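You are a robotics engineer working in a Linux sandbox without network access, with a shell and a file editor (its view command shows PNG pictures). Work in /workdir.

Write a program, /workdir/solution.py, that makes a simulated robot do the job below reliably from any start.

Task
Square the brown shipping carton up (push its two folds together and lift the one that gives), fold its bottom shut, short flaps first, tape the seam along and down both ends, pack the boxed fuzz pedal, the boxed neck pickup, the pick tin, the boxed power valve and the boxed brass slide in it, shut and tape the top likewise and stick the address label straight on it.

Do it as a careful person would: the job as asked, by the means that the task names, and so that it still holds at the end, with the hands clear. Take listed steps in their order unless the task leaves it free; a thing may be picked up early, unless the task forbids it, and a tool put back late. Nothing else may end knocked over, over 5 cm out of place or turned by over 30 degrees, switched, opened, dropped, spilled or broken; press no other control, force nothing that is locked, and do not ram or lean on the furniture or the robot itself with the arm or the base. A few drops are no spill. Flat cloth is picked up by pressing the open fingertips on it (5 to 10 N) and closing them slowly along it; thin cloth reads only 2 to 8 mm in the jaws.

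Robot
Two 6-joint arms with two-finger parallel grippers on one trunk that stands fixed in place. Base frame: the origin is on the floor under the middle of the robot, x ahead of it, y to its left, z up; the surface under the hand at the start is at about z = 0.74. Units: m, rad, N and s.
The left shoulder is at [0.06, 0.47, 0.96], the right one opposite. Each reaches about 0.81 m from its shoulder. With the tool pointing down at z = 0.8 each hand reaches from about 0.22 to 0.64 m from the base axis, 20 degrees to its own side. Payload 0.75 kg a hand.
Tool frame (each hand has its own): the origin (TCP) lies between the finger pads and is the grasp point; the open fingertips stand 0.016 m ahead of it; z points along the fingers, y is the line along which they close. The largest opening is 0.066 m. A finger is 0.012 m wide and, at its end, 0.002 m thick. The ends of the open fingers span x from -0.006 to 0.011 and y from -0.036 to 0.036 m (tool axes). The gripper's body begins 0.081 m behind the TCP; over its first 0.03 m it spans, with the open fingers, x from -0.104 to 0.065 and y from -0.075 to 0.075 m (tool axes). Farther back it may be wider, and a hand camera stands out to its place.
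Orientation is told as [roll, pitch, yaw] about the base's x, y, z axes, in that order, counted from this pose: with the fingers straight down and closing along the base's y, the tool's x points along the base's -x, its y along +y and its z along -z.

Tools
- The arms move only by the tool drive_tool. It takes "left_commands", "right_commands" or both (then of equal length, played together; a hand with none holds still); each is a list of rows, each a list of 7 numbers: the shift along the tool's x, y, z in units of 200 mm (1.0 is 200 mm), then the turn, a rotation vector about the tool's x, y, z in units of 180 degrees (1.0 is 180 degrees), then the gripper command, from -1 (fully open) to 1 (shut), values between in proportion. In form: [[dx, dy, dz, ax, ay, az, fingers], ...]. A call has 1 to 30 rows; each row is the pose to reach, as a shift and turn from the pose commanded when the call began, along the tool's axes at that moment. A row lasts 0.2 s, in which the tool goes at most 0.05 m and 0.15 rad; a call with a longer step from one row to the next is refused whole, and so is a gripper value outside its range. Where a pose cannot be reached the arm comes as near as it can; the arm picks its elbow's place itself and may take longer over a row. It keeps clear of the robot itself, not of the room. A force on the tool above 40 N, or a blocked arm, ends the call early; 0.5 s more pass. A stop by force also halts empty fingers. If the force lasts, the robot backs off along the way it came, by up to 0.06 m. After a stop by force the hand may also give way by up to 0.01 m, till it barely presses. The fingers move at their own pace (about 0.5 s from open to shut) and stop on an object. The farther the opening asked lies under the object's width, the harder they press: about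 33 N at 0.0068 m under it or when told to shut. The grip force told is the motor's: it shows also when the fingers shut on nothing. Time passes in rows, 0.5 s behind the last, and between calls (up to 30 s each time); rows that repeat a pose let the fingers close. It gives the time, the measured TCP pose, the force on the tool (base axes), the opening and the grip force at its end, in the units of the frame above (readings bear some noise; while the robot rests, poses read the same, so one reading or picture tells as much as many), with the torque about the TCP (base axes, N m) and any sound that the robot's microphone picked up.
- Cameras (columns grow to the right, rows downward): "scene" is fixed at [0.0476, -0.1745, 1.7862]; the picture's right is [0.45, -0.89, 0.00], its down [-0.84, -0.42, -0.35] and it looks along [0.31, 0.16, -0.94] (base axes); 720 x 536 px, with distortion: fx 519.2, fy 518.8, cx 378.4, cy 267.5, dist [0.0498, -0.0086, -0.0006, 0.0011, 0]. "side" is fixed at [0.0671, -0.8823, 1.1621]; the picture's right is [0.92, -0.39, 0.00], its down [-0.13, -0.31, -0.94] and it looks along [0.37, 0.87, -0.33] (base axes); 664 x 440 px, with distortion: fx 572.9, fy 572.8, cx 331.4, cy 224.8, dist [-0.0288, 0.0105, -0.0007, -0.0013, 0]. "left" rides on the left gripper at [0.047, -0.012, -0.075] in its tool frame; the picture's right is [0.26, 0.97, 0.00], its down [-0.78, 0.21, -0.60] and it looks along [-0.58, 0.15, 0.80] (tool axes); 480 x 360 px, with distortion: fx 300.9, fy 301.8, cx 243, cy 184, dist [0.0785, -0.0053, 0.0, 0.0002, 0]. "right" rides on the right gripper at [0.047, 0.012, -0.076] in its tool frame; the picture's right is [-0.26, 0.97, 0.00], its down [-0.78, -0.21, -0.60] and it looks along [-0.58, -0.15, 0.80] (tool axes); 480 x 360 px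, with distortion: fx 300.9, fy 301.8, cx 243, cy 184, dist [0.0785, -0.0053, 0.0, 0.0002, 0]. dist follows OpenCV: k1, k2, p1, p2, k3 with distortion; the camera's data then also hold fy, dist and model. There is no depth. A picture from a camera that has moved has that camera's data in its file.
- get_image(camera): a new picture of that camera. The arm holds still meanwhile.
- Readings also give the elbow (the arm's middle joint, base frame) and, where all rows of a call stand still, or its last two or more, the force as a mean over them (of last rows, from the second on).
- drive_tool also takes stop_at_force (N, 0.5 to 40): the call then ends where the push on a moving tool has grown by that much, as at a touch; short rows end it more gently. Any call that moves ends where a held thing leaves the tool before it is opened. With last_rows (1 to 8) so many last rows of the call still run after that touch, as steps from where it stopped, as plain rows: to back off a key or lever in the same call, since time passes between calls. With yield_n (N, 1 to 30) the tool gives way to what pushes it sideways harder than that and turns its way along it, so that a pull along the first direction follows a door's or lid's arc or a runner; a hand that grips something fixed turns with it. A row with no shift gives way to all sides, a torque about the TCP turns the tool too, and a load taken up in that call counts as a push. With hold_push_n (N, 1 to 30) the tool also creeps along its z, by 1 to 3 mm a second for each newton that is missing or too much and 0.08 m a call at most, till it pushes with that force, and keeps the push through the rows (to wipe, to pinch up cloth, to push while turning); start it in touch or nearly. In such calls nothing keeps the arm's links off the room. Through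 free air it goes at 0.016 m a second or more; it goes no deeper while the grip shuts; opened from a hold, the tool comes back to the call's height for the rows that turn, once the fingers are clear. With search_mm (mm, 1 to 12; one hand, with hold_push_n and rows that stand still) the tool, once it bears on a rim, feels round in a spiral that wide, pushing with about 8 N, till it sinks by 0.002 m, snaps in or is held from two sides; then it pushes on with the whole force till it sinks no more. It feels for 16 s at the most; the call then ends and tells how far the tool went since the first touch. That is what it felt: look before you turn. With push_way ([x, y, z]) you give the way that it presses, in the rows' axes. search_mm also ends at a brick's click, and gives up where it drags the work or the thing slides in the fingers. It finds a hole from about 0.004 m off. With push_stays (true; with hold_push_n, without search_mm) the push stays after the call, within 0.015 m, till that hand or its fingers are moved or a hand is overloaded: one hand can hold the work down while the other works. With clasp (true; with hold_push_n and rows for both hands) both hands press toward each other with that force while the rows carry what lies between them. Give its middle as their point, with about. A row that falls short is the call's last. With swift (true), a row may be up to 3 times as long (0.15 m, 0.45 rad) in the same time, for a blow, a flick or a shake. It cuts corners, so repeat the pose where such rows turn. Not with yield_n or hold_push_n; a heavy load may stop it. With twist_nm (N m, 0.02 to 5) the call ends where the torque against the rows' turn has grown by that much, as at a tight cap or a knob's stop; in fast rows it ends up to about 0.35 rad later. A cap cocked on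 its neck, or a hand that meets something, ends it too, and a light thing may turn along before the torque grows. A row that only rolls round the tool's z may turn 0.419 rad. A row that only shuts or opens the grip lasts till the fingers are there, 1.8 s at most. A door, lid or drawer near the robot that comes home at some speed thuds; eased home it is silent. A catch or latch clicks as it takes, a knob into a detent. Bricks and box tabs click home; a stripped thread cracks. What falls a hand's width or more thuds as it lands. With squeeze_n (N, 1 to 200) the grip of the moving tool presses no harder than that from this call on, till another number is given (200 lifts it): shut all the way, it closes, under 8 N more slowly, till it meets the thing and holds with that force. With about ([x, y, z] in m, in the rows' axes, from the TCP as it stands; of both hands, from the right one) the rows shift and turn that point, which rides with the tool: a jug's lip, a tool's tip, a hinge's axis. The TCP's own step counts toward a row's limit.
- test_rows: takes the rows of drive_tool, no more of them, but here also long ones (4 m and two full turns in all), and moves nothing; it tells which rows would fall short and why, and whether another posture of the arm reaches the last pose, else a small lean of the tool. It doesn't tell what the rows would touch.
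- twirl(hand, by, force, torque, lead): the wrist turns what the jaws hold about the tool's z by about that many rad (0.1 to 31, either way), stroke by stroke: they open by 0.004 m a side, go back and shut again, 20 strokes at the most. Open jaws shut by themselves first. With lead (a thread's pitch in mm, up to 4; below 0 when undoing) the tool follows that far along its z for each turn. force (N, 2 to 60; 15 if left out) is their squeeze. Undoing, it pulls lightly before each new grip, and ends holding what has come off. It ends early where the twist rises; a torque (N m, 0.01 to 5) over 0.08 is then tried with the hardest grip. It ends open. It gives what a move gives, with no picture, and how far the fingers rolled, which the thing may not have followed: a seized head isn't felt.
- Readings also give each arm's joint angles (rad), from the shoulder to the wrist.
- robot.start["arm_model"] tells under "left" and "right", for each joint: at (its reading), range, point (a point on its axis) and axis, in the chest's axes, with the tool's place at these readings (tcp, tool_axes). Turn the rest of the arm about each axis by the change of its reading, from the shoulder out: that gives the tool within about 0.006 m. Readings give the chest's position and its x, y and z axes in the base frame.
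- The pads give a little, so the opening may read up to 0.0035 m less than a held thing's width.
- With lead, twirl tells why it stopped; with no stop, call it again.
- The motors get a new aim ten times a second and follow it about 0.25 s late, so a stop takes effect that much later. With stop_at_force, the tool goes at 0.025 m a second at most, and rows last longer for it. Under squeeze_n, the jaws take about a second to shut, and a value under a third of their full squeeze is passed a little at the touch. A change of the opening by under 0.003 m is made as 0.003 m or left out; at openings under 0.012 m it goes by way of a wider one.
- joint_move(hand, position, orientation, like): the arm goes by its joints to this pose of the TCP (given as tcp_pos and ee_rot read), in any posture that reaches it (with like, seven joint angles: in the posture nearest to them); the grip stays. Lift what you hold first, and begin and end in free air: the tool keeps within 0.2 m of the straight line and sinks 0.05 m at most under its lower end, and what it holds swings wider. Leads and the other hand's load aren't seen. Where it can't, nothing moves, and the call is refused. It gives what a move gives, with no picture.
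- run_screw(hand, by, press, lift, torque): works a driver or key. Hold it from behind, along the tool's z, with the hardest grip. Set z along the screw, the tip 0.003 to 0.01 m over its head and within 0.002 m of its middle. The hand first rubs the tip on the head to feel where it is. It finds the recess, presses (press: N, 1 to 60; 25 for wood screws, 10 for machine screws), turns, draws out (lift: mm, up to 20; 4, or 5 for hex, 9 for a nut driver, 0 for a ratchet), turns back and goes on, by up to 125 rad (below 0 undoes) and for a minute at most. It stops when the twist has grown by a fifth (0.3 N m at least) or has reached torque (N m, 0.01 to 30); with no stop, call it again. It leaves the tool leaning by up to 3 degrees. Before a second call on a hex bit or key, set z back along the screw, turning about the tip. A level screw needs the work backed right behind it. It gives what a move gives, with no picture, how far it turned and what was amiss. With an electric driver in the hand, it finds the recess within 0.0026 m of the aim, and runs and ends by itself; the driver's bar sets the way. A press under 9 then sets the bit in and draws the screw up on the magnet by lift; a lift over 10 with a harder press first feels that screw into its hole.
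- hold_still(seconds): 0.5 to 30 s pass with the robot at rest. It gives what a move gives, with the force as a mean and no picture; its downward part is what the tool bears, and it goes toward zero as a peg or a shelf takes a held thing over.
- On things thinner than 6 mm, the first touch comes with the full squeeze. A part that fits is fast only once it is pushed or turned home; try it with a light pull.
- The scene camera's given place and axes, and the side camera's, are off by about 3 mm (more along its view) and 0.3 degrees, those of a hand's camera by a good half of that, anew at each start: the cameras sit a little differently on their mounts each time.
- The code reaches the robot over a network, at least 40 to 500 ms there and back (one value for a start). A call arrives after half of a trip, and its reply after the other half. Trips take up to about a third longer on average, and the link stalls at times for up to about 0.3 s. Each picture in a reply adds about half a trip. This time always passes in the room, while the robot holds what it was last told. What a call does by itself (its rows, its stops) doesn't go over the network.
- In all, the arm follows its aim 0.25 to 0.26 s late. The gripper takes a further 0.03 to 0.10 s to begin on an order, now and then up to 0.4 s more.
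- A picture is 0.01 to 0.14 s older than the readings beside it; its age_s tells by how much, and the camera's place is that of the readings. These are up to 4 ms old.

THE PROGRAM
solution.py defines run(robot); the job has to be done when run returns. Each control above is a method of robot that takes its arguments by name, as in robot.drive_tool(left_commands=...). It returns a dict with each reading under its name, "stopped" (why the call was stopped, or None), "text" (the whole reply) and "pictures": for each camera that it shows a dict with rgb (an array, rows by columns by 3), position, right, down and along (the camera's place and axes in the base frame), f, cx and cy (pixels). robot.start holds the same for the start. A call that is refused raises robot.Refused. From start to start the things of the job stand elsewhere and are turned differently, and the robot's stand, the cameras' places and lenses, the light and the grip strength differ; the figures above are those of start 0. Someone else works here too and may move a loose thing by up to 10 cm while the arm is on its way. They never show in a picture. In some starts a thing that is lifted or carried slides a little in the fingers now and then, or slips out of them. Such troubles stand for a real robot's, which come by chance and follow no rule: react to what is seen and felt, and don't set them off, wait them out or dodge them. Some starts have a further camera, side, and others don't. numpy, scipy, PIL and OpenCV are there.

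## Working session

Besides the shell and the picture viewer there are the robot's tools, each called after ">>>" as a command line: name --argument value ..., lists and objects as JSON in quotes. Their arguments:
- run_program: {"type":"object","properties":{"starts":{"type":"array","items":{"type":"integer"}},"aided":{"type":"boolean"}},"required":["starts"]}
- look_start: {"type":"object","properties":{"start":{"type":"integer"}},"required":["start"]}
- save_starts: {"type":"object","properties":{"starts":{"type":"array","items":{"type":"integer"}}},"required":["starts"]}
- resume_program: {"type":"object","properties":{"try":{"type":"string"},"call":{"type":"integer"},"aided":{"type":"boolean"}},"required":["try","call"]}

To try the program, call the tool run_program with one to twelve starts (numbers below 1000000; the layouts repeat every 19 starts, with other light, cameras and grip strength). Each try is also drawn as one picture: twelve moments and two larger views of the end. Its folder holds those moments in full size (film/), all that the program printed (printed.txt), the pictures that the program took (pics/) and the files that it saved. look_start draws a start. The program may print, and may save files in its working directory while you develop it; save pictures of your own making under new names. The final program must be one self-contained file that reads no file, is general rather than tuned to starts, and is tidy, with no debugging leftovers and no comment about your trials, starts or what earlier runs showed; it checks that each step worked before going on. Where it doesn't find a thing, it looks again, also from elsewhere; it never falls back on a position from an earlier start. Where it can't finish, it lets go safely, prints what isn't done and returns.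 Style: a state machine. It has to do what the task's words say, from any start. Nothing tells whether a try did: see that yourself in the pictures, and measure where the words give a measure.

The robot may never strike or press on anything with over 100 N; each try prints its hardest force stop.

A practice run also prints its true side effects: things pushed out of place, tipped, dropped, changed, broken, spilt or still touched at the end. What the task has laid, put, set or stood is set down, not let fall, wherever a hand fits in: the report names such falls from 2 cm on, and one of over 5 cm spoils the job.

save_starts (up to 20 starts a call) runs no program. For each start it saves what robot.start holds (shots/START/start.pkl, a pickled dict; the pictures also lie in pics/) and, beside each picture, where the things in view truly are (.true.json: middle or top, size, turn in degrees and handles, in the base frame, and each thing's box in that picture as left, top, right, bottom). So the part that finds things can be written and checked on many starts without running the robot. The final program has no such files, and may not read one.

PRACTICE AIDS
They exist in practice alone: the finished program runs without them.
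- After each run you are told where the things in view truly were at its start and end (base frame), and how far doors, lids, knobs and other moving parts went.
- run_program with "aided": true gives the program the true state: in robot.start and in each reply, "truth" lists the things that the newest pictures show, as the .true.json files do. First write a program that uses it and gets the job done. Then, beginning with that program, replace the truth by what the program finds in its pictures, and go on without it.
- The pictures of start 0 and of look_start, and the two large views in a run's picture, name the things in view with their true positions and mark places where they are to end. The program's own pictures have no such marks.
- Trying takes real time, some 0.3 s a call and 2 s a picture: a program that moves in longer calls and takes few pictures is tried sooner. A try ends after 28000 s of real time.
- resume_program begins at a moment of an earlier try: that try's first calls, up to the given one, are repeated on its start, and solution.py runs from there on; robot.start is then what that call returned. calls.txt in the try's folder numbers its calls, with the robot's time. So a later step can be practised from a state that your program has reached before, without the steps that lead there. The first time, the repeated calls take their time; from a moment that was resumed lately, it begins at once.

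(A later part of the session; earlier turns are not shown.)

View /workdir/v/m.png

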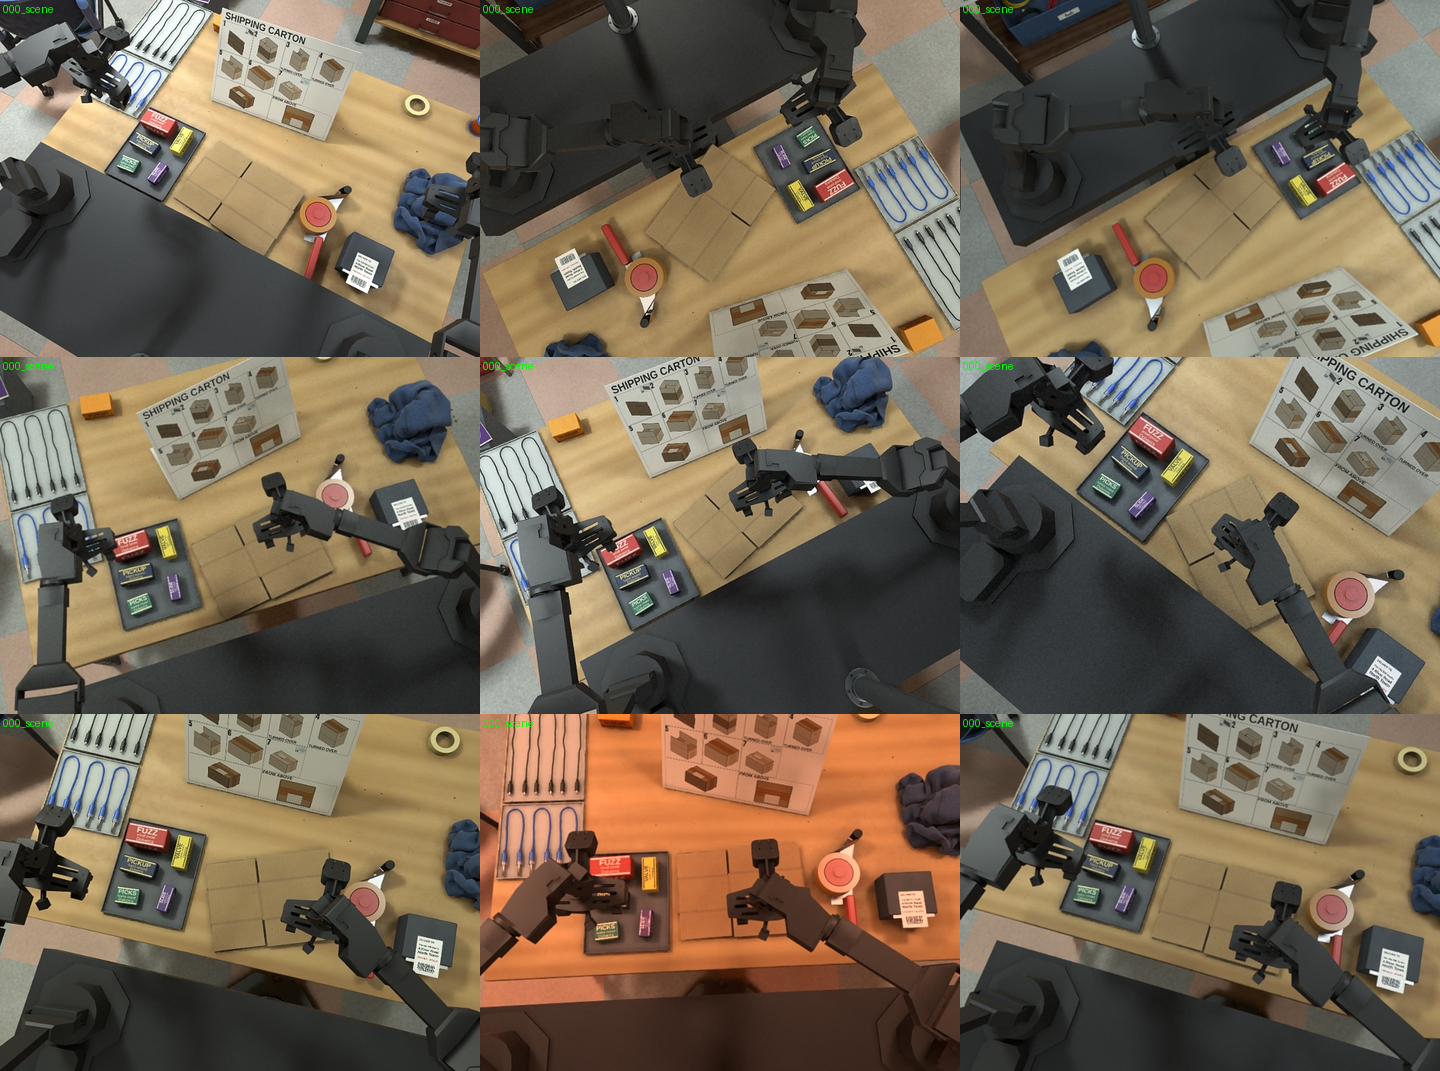

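```bash
cd /workdir && ls -la . src exp
```

```text
.:
total 292
drwxr-xr-x  9 agent agent  4096 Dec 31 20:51 .
drwxr-xr-x 22 root  root   4096 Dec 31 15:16 ..
-rw-r--r--  1 agent agent  1021 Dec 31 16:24 an1.py
-rw-r--r--  1 agent agent  3614 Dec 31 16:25 an2.py
-rw-r--r--  1 agent agent  1024 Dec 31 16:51 an3.py
-rw-r--r--  1 agent agent   822 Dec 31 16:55 an4.py
-rw-r--r--  1 agent agent   393 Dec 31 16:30 build.py
-rw-r--r--  1 agent agent  6013 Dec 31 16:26 cal1.pkl
-rw-r--r--  1 agent agent   785 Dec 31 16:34 cal11.pkl
-rw-r--r--  1 agent agent   231 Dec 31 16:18 crop.py
-rw-r--r--  1 agent agent  2433 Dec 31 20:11 dry.py
drwxr-xr-x  2 agent agent  4096 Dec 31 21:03 exp
-rw-r--r--  1 agent agent  4157 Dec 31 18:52 f2.pkl
-rw-r--r--  1 agent agent  4119 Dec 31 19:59 g2.pkl
-rw-r--r--  1 agent agent  1355 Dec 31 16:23 kin.py
-rwxr-xr-x  1 agent agent    48 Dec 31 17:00 last.sh
-rw-r--r--  1 agent agent 22725 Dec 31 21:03 lib.py
-rw-r--r--  1 agent agent   481 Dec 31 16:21 mont.py
-rw-r--r--  1 agent agent   744 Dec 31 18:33 off.py
drwxr-xr-x  2 agent agent  4096 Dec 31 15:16 pics
drwxr-xr-x 64 agent agent  4096 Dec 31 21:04 runs
-rw-r--r--  1 agent agent  4278 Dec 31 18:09 s1.pkl
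drwxr-xr-x 21 agent agent  4096 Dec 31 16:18 shots
-rw-r--r--  1 agent agent 32375 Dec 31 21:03 solution.py
drwxr-xr-x  2 agent agent  4096 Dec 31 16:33 src
drwxr-xr-x  3 agent agent  4096 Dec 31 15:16 start0
-rw-r--r--  1 agent agent  4156 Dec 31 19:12 t1.pkl
-rw-r--r--  1 agent agent   715 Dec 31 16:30 t1.py
-rw-r--r--  1 agent agent  4323 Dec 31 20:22 t10a.pkl
-rw-r--r--  1 agent agent  4323 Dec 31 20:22 t10b.pkl
-rw-r--r--  1 agent agent  4323 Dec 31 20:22 t10c.pkl
-rw-r--r--  1 agent agent  4323 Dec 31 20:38 t13a.pkl
-rw-r--r--  1 agent agent  4323 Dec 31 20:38 t13b.pkl
-rw-r--r--  1 agent agent  2194 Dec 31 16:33 t2.py
-rw-r--r--  1 agent agent   778 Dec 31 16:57 t3.py
-rw-r--r--  1 agent agent   409 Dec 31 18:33 t4.py
-rw-r--r--  1 agent agent  4323 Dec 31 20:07 t8a.pkl
-rw-r--r--  1 agent agent  1859 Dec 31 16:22 tools.py
-rw-r--r--  1 agent agent  4623 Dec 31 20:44 u1a.pkl
-rw-r--r--  1 agent agent  4623 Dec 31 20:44 u1b.pkl
-rw-r--r--  1 agent agent  4623 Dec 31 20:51 u2a.pkl
-rw-r--r--  1 agent agent  4623 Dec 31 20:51 u2b.pkl
drwxr-xr-x  2 agent agent  4096 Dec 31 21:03 v

exp:
total 172
drwxr-xr-x 2 agent agent 4096 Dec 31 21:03 .
drwxr-xr-x 9 agent agent 4096 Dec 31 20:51 ..
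-rw-r--r-- 1 agent agent 1570 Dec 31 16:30 cal.py
-rw-r--r-- 1 agent agent 3289 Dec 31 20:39 dbg.py
-rw-r--r-- 1 agent agent 1138 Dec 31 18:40 f1.py
-rw-r--r-- 1 agent agent  723 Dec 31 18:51 f2.py
-rw-r--r-- 1 agent agent  899 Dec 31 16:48 fric.py
-rw-r--r-- 1 agent agent 2852 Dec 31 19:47 g1.py
-rw-r--r-- 1 agent agent 3027 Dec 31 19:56 g2.py
-rw-r--r-- 1 agent agent 2581 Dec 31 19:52 g3.py
-rw-r--r-- 1 agent agent 2938 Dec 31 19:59 g4.py
-rw-r--r-- 1 agent agent 2357 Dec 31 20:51 k.py
-rw-r--r-- 1 agent agent  971 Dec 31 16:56 kp.py
-rw-r--r-- 1 agent agent 2293 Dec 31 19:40 m1.py
-rw-r--r-- 1 agent agent 3545 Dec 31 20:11 m2.py
-rw-r--r-- 1 agent agent 1139 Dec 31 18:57 mu.py
-rw-r--r-- 1 agent agent 3408 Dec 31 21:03 o1.py
-rw-r--r-- 1 agent agent  351 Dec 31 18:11 p.py
-rw-r--r-- 1 agent agent 1892 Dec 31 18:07 s1.py
-rw-r--r-- 1 agent agent 1942 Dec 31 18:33 s2.py
-rw-r--r-- 1 agent agent 3837 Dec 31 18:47 s3.py
-rw-r--r-- 1 agent agent 2049 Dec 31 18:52 s4.py
-rw-r--r-- 1 agent agent 1543 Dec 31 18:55 s4b.py
-rw-r--r-- 1 agent agent  873 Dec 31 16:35 sq.py
-rw-r--r-- 1 agent agent 2178 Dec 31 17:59 sq2.py
-rw-r--r-- 1 agent agent 1450 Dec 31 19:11 t1.py
-rw-r--r-- 1 agent agent 3928 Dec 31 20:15 t10.py
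-rw-r--r-- 1 agent agent 3374 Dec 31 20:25 t11.py
-rw-r--r-- 1 agent agent 3724 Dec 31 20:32 t12.py
-rw-r--r-- 1 agent agent 4007 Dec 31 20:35 t13.py
-rw-r--r-- 1 agent agent  920 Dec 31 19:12 t2.py
-rw-r--r-- 1 agent agent 2398 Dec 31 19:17 t3.py
-rw-r--r-- 1 agent agent 2211 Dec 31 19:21 t4.py
-rw-r--r-- 1 agent agent 3047 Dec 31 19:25 t5.py
-rw-r--r-- 1 agent agent 3400 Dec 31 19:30 t6.py
-rw-r--r-- 1 agent agent 2600 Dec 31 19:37 t7.py
-rw-r--r-- 1 agent agent 3829 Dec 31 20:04 t8.py
-rw-r--r-- 1 agent agent 2899 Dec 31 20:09 t9.py
-rw-r--r-- 1 agent agent 3598 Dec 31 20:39 u1.py
-rw-r--r-- 1 agent agent 3369 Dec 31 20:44 u2.py
-rw-r--r-- 1 agent agent 2887 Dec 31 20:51 u3.py
-rw-r--r-- 1 agent agent 3108 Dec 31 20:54 u4.py
-rw-r--r-- 1 agent agent 3341 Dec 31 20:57 u5.py

src:
total 40
drwxr-xr-x 2 agent agent  4096 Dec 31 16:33 .
drwxr-xr-x 9 agent agent  4096 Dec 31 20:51 ..
-rw-r--r-- 1 agent agent  2149 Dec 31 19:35 a_geom.py
-rw-r--r-- 1 agent agent 12426 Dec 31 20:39 b_arm.py
-rw-r--r-- 1 agent agent  3449 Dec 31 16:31 c_view.py
-rw-r--r-- 1 agent agent  4701 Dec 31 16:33 d_calib.py
```

```bash
cd /workdir && cat src/a_geom.py src/b_arm.py
```

```text
import itertools
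import re

import cv2
import numpy as np
from scipy.ndimage import map_coordinates
from scipy.optimize import least_squares
from scipy.spatial.transform import Rotation

TABLE = 0.74
X, Y, Z = np.eye(3)
DEG = np.pi / 180
SIDES = ("left", "right")


class Trouble(Exception):
    """A step did not work out."""


# ---------------------------------------------------------------- geometry

def vec(*values):
    return np.array(values, float)


def unit(v):
    return np.asarray(v, float) / np.linalg.norm(v, axis=-1, keepdims=True)


def norm(v):
    return float(np.linalg.norm(v))


def wrap(angle, period=2 * np.pi):
    return (angle + period / 2) % period - period / 2


def rot(v):
    angle = norm(v)
    if angle < 1e-12:
        return np.eye(3)
    x, y, z = np.asarray(v) / angle
    k = np.array([[0, -z, y], [z, 0, -x], [-y, x, 0]])
    return np.eye(3) + np.sin(angle) * k + (1 - np.cos(angle)) * k @ k


def rotvec(matrix):
    return Rotation.from_matrix(matrix).as_rotvec()


def frame(origin=(0, 0, 0), axes=np.eye(3)):
    pose = np.eye(4)
    pose[:3, :3], pose[:3, 3] = axes, origin
    return pose


def flat_frame(x, y, z, yaw):
    return frame((x, y, z), rot(Z * yaw))


def yaw_of(pose):
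    return np.arctan2(pose[1, 0], pose[0, 0])


def inv(pose):
    return frame(-pose[:3, :3].T @ pose[:3, 3], pose[:3, :3].T)


def apply(pose, points):
    return np.asarray(points, float) @ pose[:3, :3].T + pose[:3, 3]


def shifted(pose, by):
    return frame(by) @ pose


def turned(pose, by, about):
    return frame(about - rot(by) @ about, rot(by)) @ pose


def blend(a, b, t):
    turn = rotvec(b[:3, :3] @ a[:3, :3].T)
    return frame(a[:3, 3] + t * (b[:3, 3] - a[:3, 3]), rot(turn * t) @ a[:3, :3])


def gap(a, b):
    """Distance and angle between two poses."""
    return norm(a[:3, 3] - b[:3, 3]), norm(rotvec(a[:3, :3].T @ b[:3, :3]))


def tool(point, along, closing, ahead=0.0):
    """The tool pose that has the place `ahead` of the TCP at `point`."""
    z = unit(along)
    y = unit(closing - z * np.dot(closing, z))
    return frame(point - z * ahead, np.column_stack([np.cross(y, z), y, z]))


# ---------------------------------------------------------------- arms

JOINTS = [0, 1, 3, 4, 5, 6]
TIP = 0.016
OPENING = 0.066
REACH = 0.578
STIFFNESS = vec(80, 215, 215, 62, 250, 14)


def camera_pose(picture):
    axes = np.column_stack([picture["right"], picture["down"], picture["along"]])
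    return frame(picture["position"], Rotation.from_matrix(axes).as_matrix())


class Arm:
    """Kinematics of one arm, with the correction from its readings to its true pose."""

    def __init__(self, start, side):
        model = start["arm_model"][side]
        chest = np.array(start["chest position"])
        self.side = side
        self.sign = 1 if side == "left" else -1
        self.home = np.array(model["at"])[JOINTS]
        self.limits = np.array(model["range"])[JOINTS]
        self.points = np.array(model["point"])[JOINTS] + chest
        self.axes = unit(np.array(model["axis"])[JOINTS])
        axes = Rotation.from_matrix(np.array(model["tool_axes"]).T).as_matrix()
        self.tcp = frame(np.array(model["tcp"]) + chest, axes)
        self.offset = np.zeros(6)
        self.mount = np.eye(4)
        self.grip = -1.0
        self.carry()
        self.read(start)
        self.resync()
        self.camera = inv(self.reading) @ camera_pose(start["pictures"][side])

    def read(self, reply):
        turn = Rotation.from_euler("xyz", reply[self.side + "_ee_rot"]).as_matrix()
        self.reading = frame(reply[self.side + "_tcp_pos"], turn @ np.diag([-1.0, 1, -1]))
        self.q = self.solve(self.reading, np.array(reply[self.side + "_joint angles"])[JOINTS])[0]
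        self.force = np.array(reply[self.side + "_ft_force"])
        self.opening = reply[self.side + "_finger_gap"]

    def carry(self, weight=0.0, middle=Z * 0, point=Z * TIP):
        """Tells what the hand bears, and with which point it pushes (both in the tool's frame)."""
        self.weight, self.middle, self.point = weight, middle, point

    def resync(self):
        self.command, self.aim_q = self.reading.copy(), self.q + self.offset
        self.rubbing, self.push = np.zeros(6), np.zeros(3)

    def ordered(self, q, rubbing, push):
        """The pose to order so that the soft, rubbing joints come to q with the fingertips pushing."""
        now, places, axes = self.chain(q - self.offset)
        radius = norm(((now[:3, 3] + places[4]) / 2 - self.points[1])[:2])
        trail = rubbing * vec(0.0045, 0.024 * radius, 0.007, 0.003, 0.003, 0.006)
        torque = (np.cross(axes, apply(now, self.point) - places) @ push
                  + np.cross(axes, apply(now, self.middle) - places) @ Z * self.weight)
        return self.forward(q - self.offset + trail + torque / STIFFNESS)

    def learn(self, share):
        """In free air, what is left between aim and pose is an error in the tracked command."""
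        miss = self.reading @ inv(self.forward(self.aim_q - self.offset))
        self.command = blend(self.command, miss @ self.command, share)

    def chain(self, q):
        """Tool pose, joint places and joint axes at the angles q."""
        turn, shift, places, axes = np.eye(3), np.zeros(3), [], []
        for point, axis, angle in zip(self.points, self.axes, q - self.home):
            places.append(turn @ point + shift)
            axes.append(turn @ axis)
            step = rot(axes[-1] * angle)
            turn, shift = step @ turn, step @ (shift - places[-1]) + places[-1]
        return frame(shift, turn) @ self.tcp, np.array(places), np.array(axes)

    def forward(self, q):
        return self.chain(q)[0]

    def solve(self, pose, q):
        """The joint angles near q for a tool pose, and the error that is left."""
        for _ in range(40):
            now, places, axes = self.chain(q)
            error = np.r_[pose[:3, 3] - now[:3, 3], 0.2 * rotvec(pose[:3, :3] @ now[:3, :3].T)]
            if norm(error) < 2e-5:
                break
            jac = np.vstack([np.cross(axes, now[:3, 3] - places).T, 0.2 * axes.T])
            step = np.linalg.solve(jac.T @ jac + 1e-5 * np.eye(6), jac.T @ error)
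            q = q + step * min(1, 0.4 / np.abs(step).max())
        return q, norm(error)

    def slack(self, q):
        """How far (rad) a posture is from the joints' ends and from a stretched elbow."""
        q = q - self.offset
        stretch = 6 * (REACH - norm(self.chain(q)[1][4] - self.points[1]))
        return min((q - self.limits[:, 0]).min() - 0.04, (self.limits[:, 1] - q).min() - 0.04, stretch)

    def posture(self, pose, wrist_bend=1):
        """The elbow-up posture for a tool pose, with the wrist bent down (1) or up (-1)."""
        wrist = apply(pose, (0, 0, -0.2)) - self.points[1]
        heading = np.arctan2(wrist[1], wrist[0]) * self.axes[0, 2]
        distance = min(norm(wrist), 0.6)
        half = np.arccos(distance / 0.606)
        rise = np.arctan2(wrist[2], norm(wrist[:2]))
        q = vec(heading, 1.374 - rise - half, 2 * half + 0.197, 0, 0, 0)
        now, _, axes = self.chain(q)
        forearm = now[:3, 2]
        bend = wrist_bend * np.cross(forearm, pose[:3, 2])
        q[4] = wrist_bend * np.arctan2(norm(bend), forearm @ pose[:3, 2])
        q[3] = np.arctan2(axes[3] @ np.cross(axes[4], bend), axes[4] @ bend)
        now, _, axes = self.chain(q)
        q[5] = np.arctan2(axes[5] @ np.cross(now[:3, 1], pose[:3, 1]), now[:3, 1] @ pose[:3, 1])
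        q, error = self.solve(pose, q)
        return q if error < 1e-3 else None

    @property
    def pose(self):
        return self.forward(self.q + self.offset)

    @property
    def aim(self):
        return self.forward(self.aim_q)


def grip_for(opening):
    return float(np.clip(1 - 2 * opening / OPENING, -1, 1))


class Body:
    """Moves both arms along paths given in true poses, and takes pictures."""

    def __init__(self, robot):
        self.robot = robot
        self.left, self.right = (Arm(robot.start, side) for side in SIDES)
        self.arms = {"left": self.left, "right": self.right}
        self.scene_fix = np.eye(4)
        self.reply = robot.start

    def take(self, reply):
        self.reply = reply
        for arm in self.arms.values():
            arm.read(reply)
        return reply

    def play(self, tracks, free=False, pushes=None, holding=False, **options):
        """Runs one list of (joint angles, grip) per arm. Returns why it stopped, or None."""
        count = max(len(track) for track in tracks.values())
        plans = {}
        for side, track in tracks.items():
            arm = self.arms[side]
            q, rubbing, plans[side] = arm.aim_q, arm.rubbing, []
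            ramp = np.zeros((count, 3))
            if pushes and side in pushes:
                ramp = np.linspace(arm.push, pushes[side], count + 1)[1:]
            for (goal, grip), push in zip(track + track[-1:] * count, ramp):
                q, rubbing = goal, np.clip(rubbing + (goal - q) / 0.001, -1, 1)
                plans[side].append((arm.ordered(q, rubbing, push), grip, q, rubbing, push))
        k = 0
        while k < len(plans[side]):
            before = {s: plan[k - 1][0] if k else self.arms[s].command for s, plan in plans.items()}
            if any(d > 0.049 or a > 0.147 for d, a in (gap(before[s], plans[s][k][0]) for s in plans)):
                for side, plan in plans.items():
                    plan.insert(k, (blend(before[side], plan[k][0], 0.5), *plan[k][1:]))
            else:
                k += 1
        first = 0
        while first < k:
            rows = {}
            for side, plan in plans.items():
                arm, part = self.arms[side], plan[first:first + 30]
                steps = [(inv(arm.command) @ pose, grip) for pose, grip, *_ in part]
                rows[side + "_commands"] = [
                    [float(v) for v in (*(step[:3, 3] / 0.2), *(rotvec(step[:3, :3]) / np.pi), grip)]
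                    for step, grip in steps]
                arm.command, arm.grip, arm.aim_q, arm.rubbing, arm.push = part[-1]
            reply = self.take(self.robot.drive_tool(**rows, **options))
            short = [key for key in reply if "out of reach" in key or "short" in key]
            for side in plans:
                if reply["stopped"] or any(side in key for key in short):
                    self.arms[side].resync()
            let_go = re.search(r"row (\d+).*held thing left", reply["stopped"] or "")
            if let_go and not holding:
                first += int(let_go[1]) - 1
                rest = {side: [(q, grip) for _, grip, q, *_ in plan[first:]] for side, plan in plans.items()}
                return self.play(rest, free, pushes, **options)
            if reply["stopped"] or short:
                return reply["stopped"] or short[0]
            first += 30
        if free:
            for side in plans:
                self.arms[side].learn(0.6)
        return None

    def settle(self, within=0.001, tries=3, sides=SIDES):
        """Brings hands in free air closer to their aims."""
        for _ in range(tries):
            tracks = {}
            for side in sides:
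                arm = self.arms[side]
                if norm(apply(arm.pose, Z * TIP) - apply(arm.aim, Z * TIP)) > within:
                    tracks[side] = [(arm.aim_q, arm.grip)]
                    arm.aim_q = arm.q + arm.offset
            if tracks:
                self.play(tracks, free=True)

    def line(self, left=None, right=None, speed=0.15, grips=None, rows=1, **options):
        """Takes the hands in step through poses, on straight lines."""
        paths = {side: [self.arms[side].aim] + (path if isinstance(path, list) else [path])
                 for side, path in zip(SIDES, (left, right)) if path is not None}
        legs = max(len(path) for path in paths.values()) - 1
        paths = {s: p + p[-1:] * (legs + 1 - len(p)) for s, p in paths.items()}
        lengths = [max(max(d / (0.2 * speed), a / min(0.13, speed), 1e-6)
                       for d, a in (gap(p[k], p[k + 1]) for p in paths.values())) for k in range(legs)]
        marks = np.r_[0, np.cumsum(lengths)]
        times = np.interp(np.linspace(0, marks[-1], max(rows, int(marks[-1]) + 1) + 1)[1:], marks, np.arange(legs + 1))
        tracks = {}
        for side, path in paths.items():
            arm = self.arms[side]
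            q, tracks[side] = arm.aim_q, []
            grip = (grips or {}).get(side, arm.grip)
            grip = [arm.grip] + grip if isinstance(grip, list) else [grip]
            for t in times:
                k = min(int(t), legs - 1)
                q, error = arm.solve(blend(path[k], path[k + 1], t - k), q)
                if error > 1e-3 or arm.slack(q) < -0.035:
                    raise Trouble(f"the {side} hand cannot reach along its way")
                tracks[side].append((q, float(np.interp(t, np.arange(len(grip)), grip))))
        return self.play(tracks, **options)

    def swing(self, left=None, right=None, grips=None):
        """Takes the hands through poses in free air, by their joints."""
        tracks = {}
        for side, path in zip(SIDES, (left, right)):
            if path is None:
                continue
            arm = self.arms[side]
            q, tracks[side] = arm.aim_q, []
            for pose in path if isinstance(path, list) else [path]:
                goal = pose if pose.ndim == 1 else arm.posture(pose)
                if goal is None or arm.slack(goal) < -0.035:
                    raise Trouble(f"the {side} hand cannot reach its goal")
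                fine = [arm.forward(q + (goal - q) * t) for t in np.linspace(0, 1, 21)]
                size = np.array([gap(a, b) for a, b in zip(fine, fine[1:])]) / (0.046, 0.138)
                count = int(max(20 * size.max(), np.abs(goal - q).max() / 0.2)) + 1
                tracks[side] += [(q + (goal - q) * (k + 1) / count, (grips or {}).get(side, arm.grip))
                                 for k in range(count)]
                q = goal
        return self.play(tracks, free=True)

    def fingers(self, rows=1, **openings):
        """Sets the openings of the hands named, where they stand."""
        options = {"squeeze_n": openings.pop("squeeze")} if "squeeze" in openings else {}
        return self.play({side: [(self.arms[side].aim_q, grip_for(opening))] * rows
                          for side, opening in openings.items()}, **options)

    def look(self, camera):
        return View(self.robot.get_image(camera=camera)["pictures"][camera], camera, self)
```

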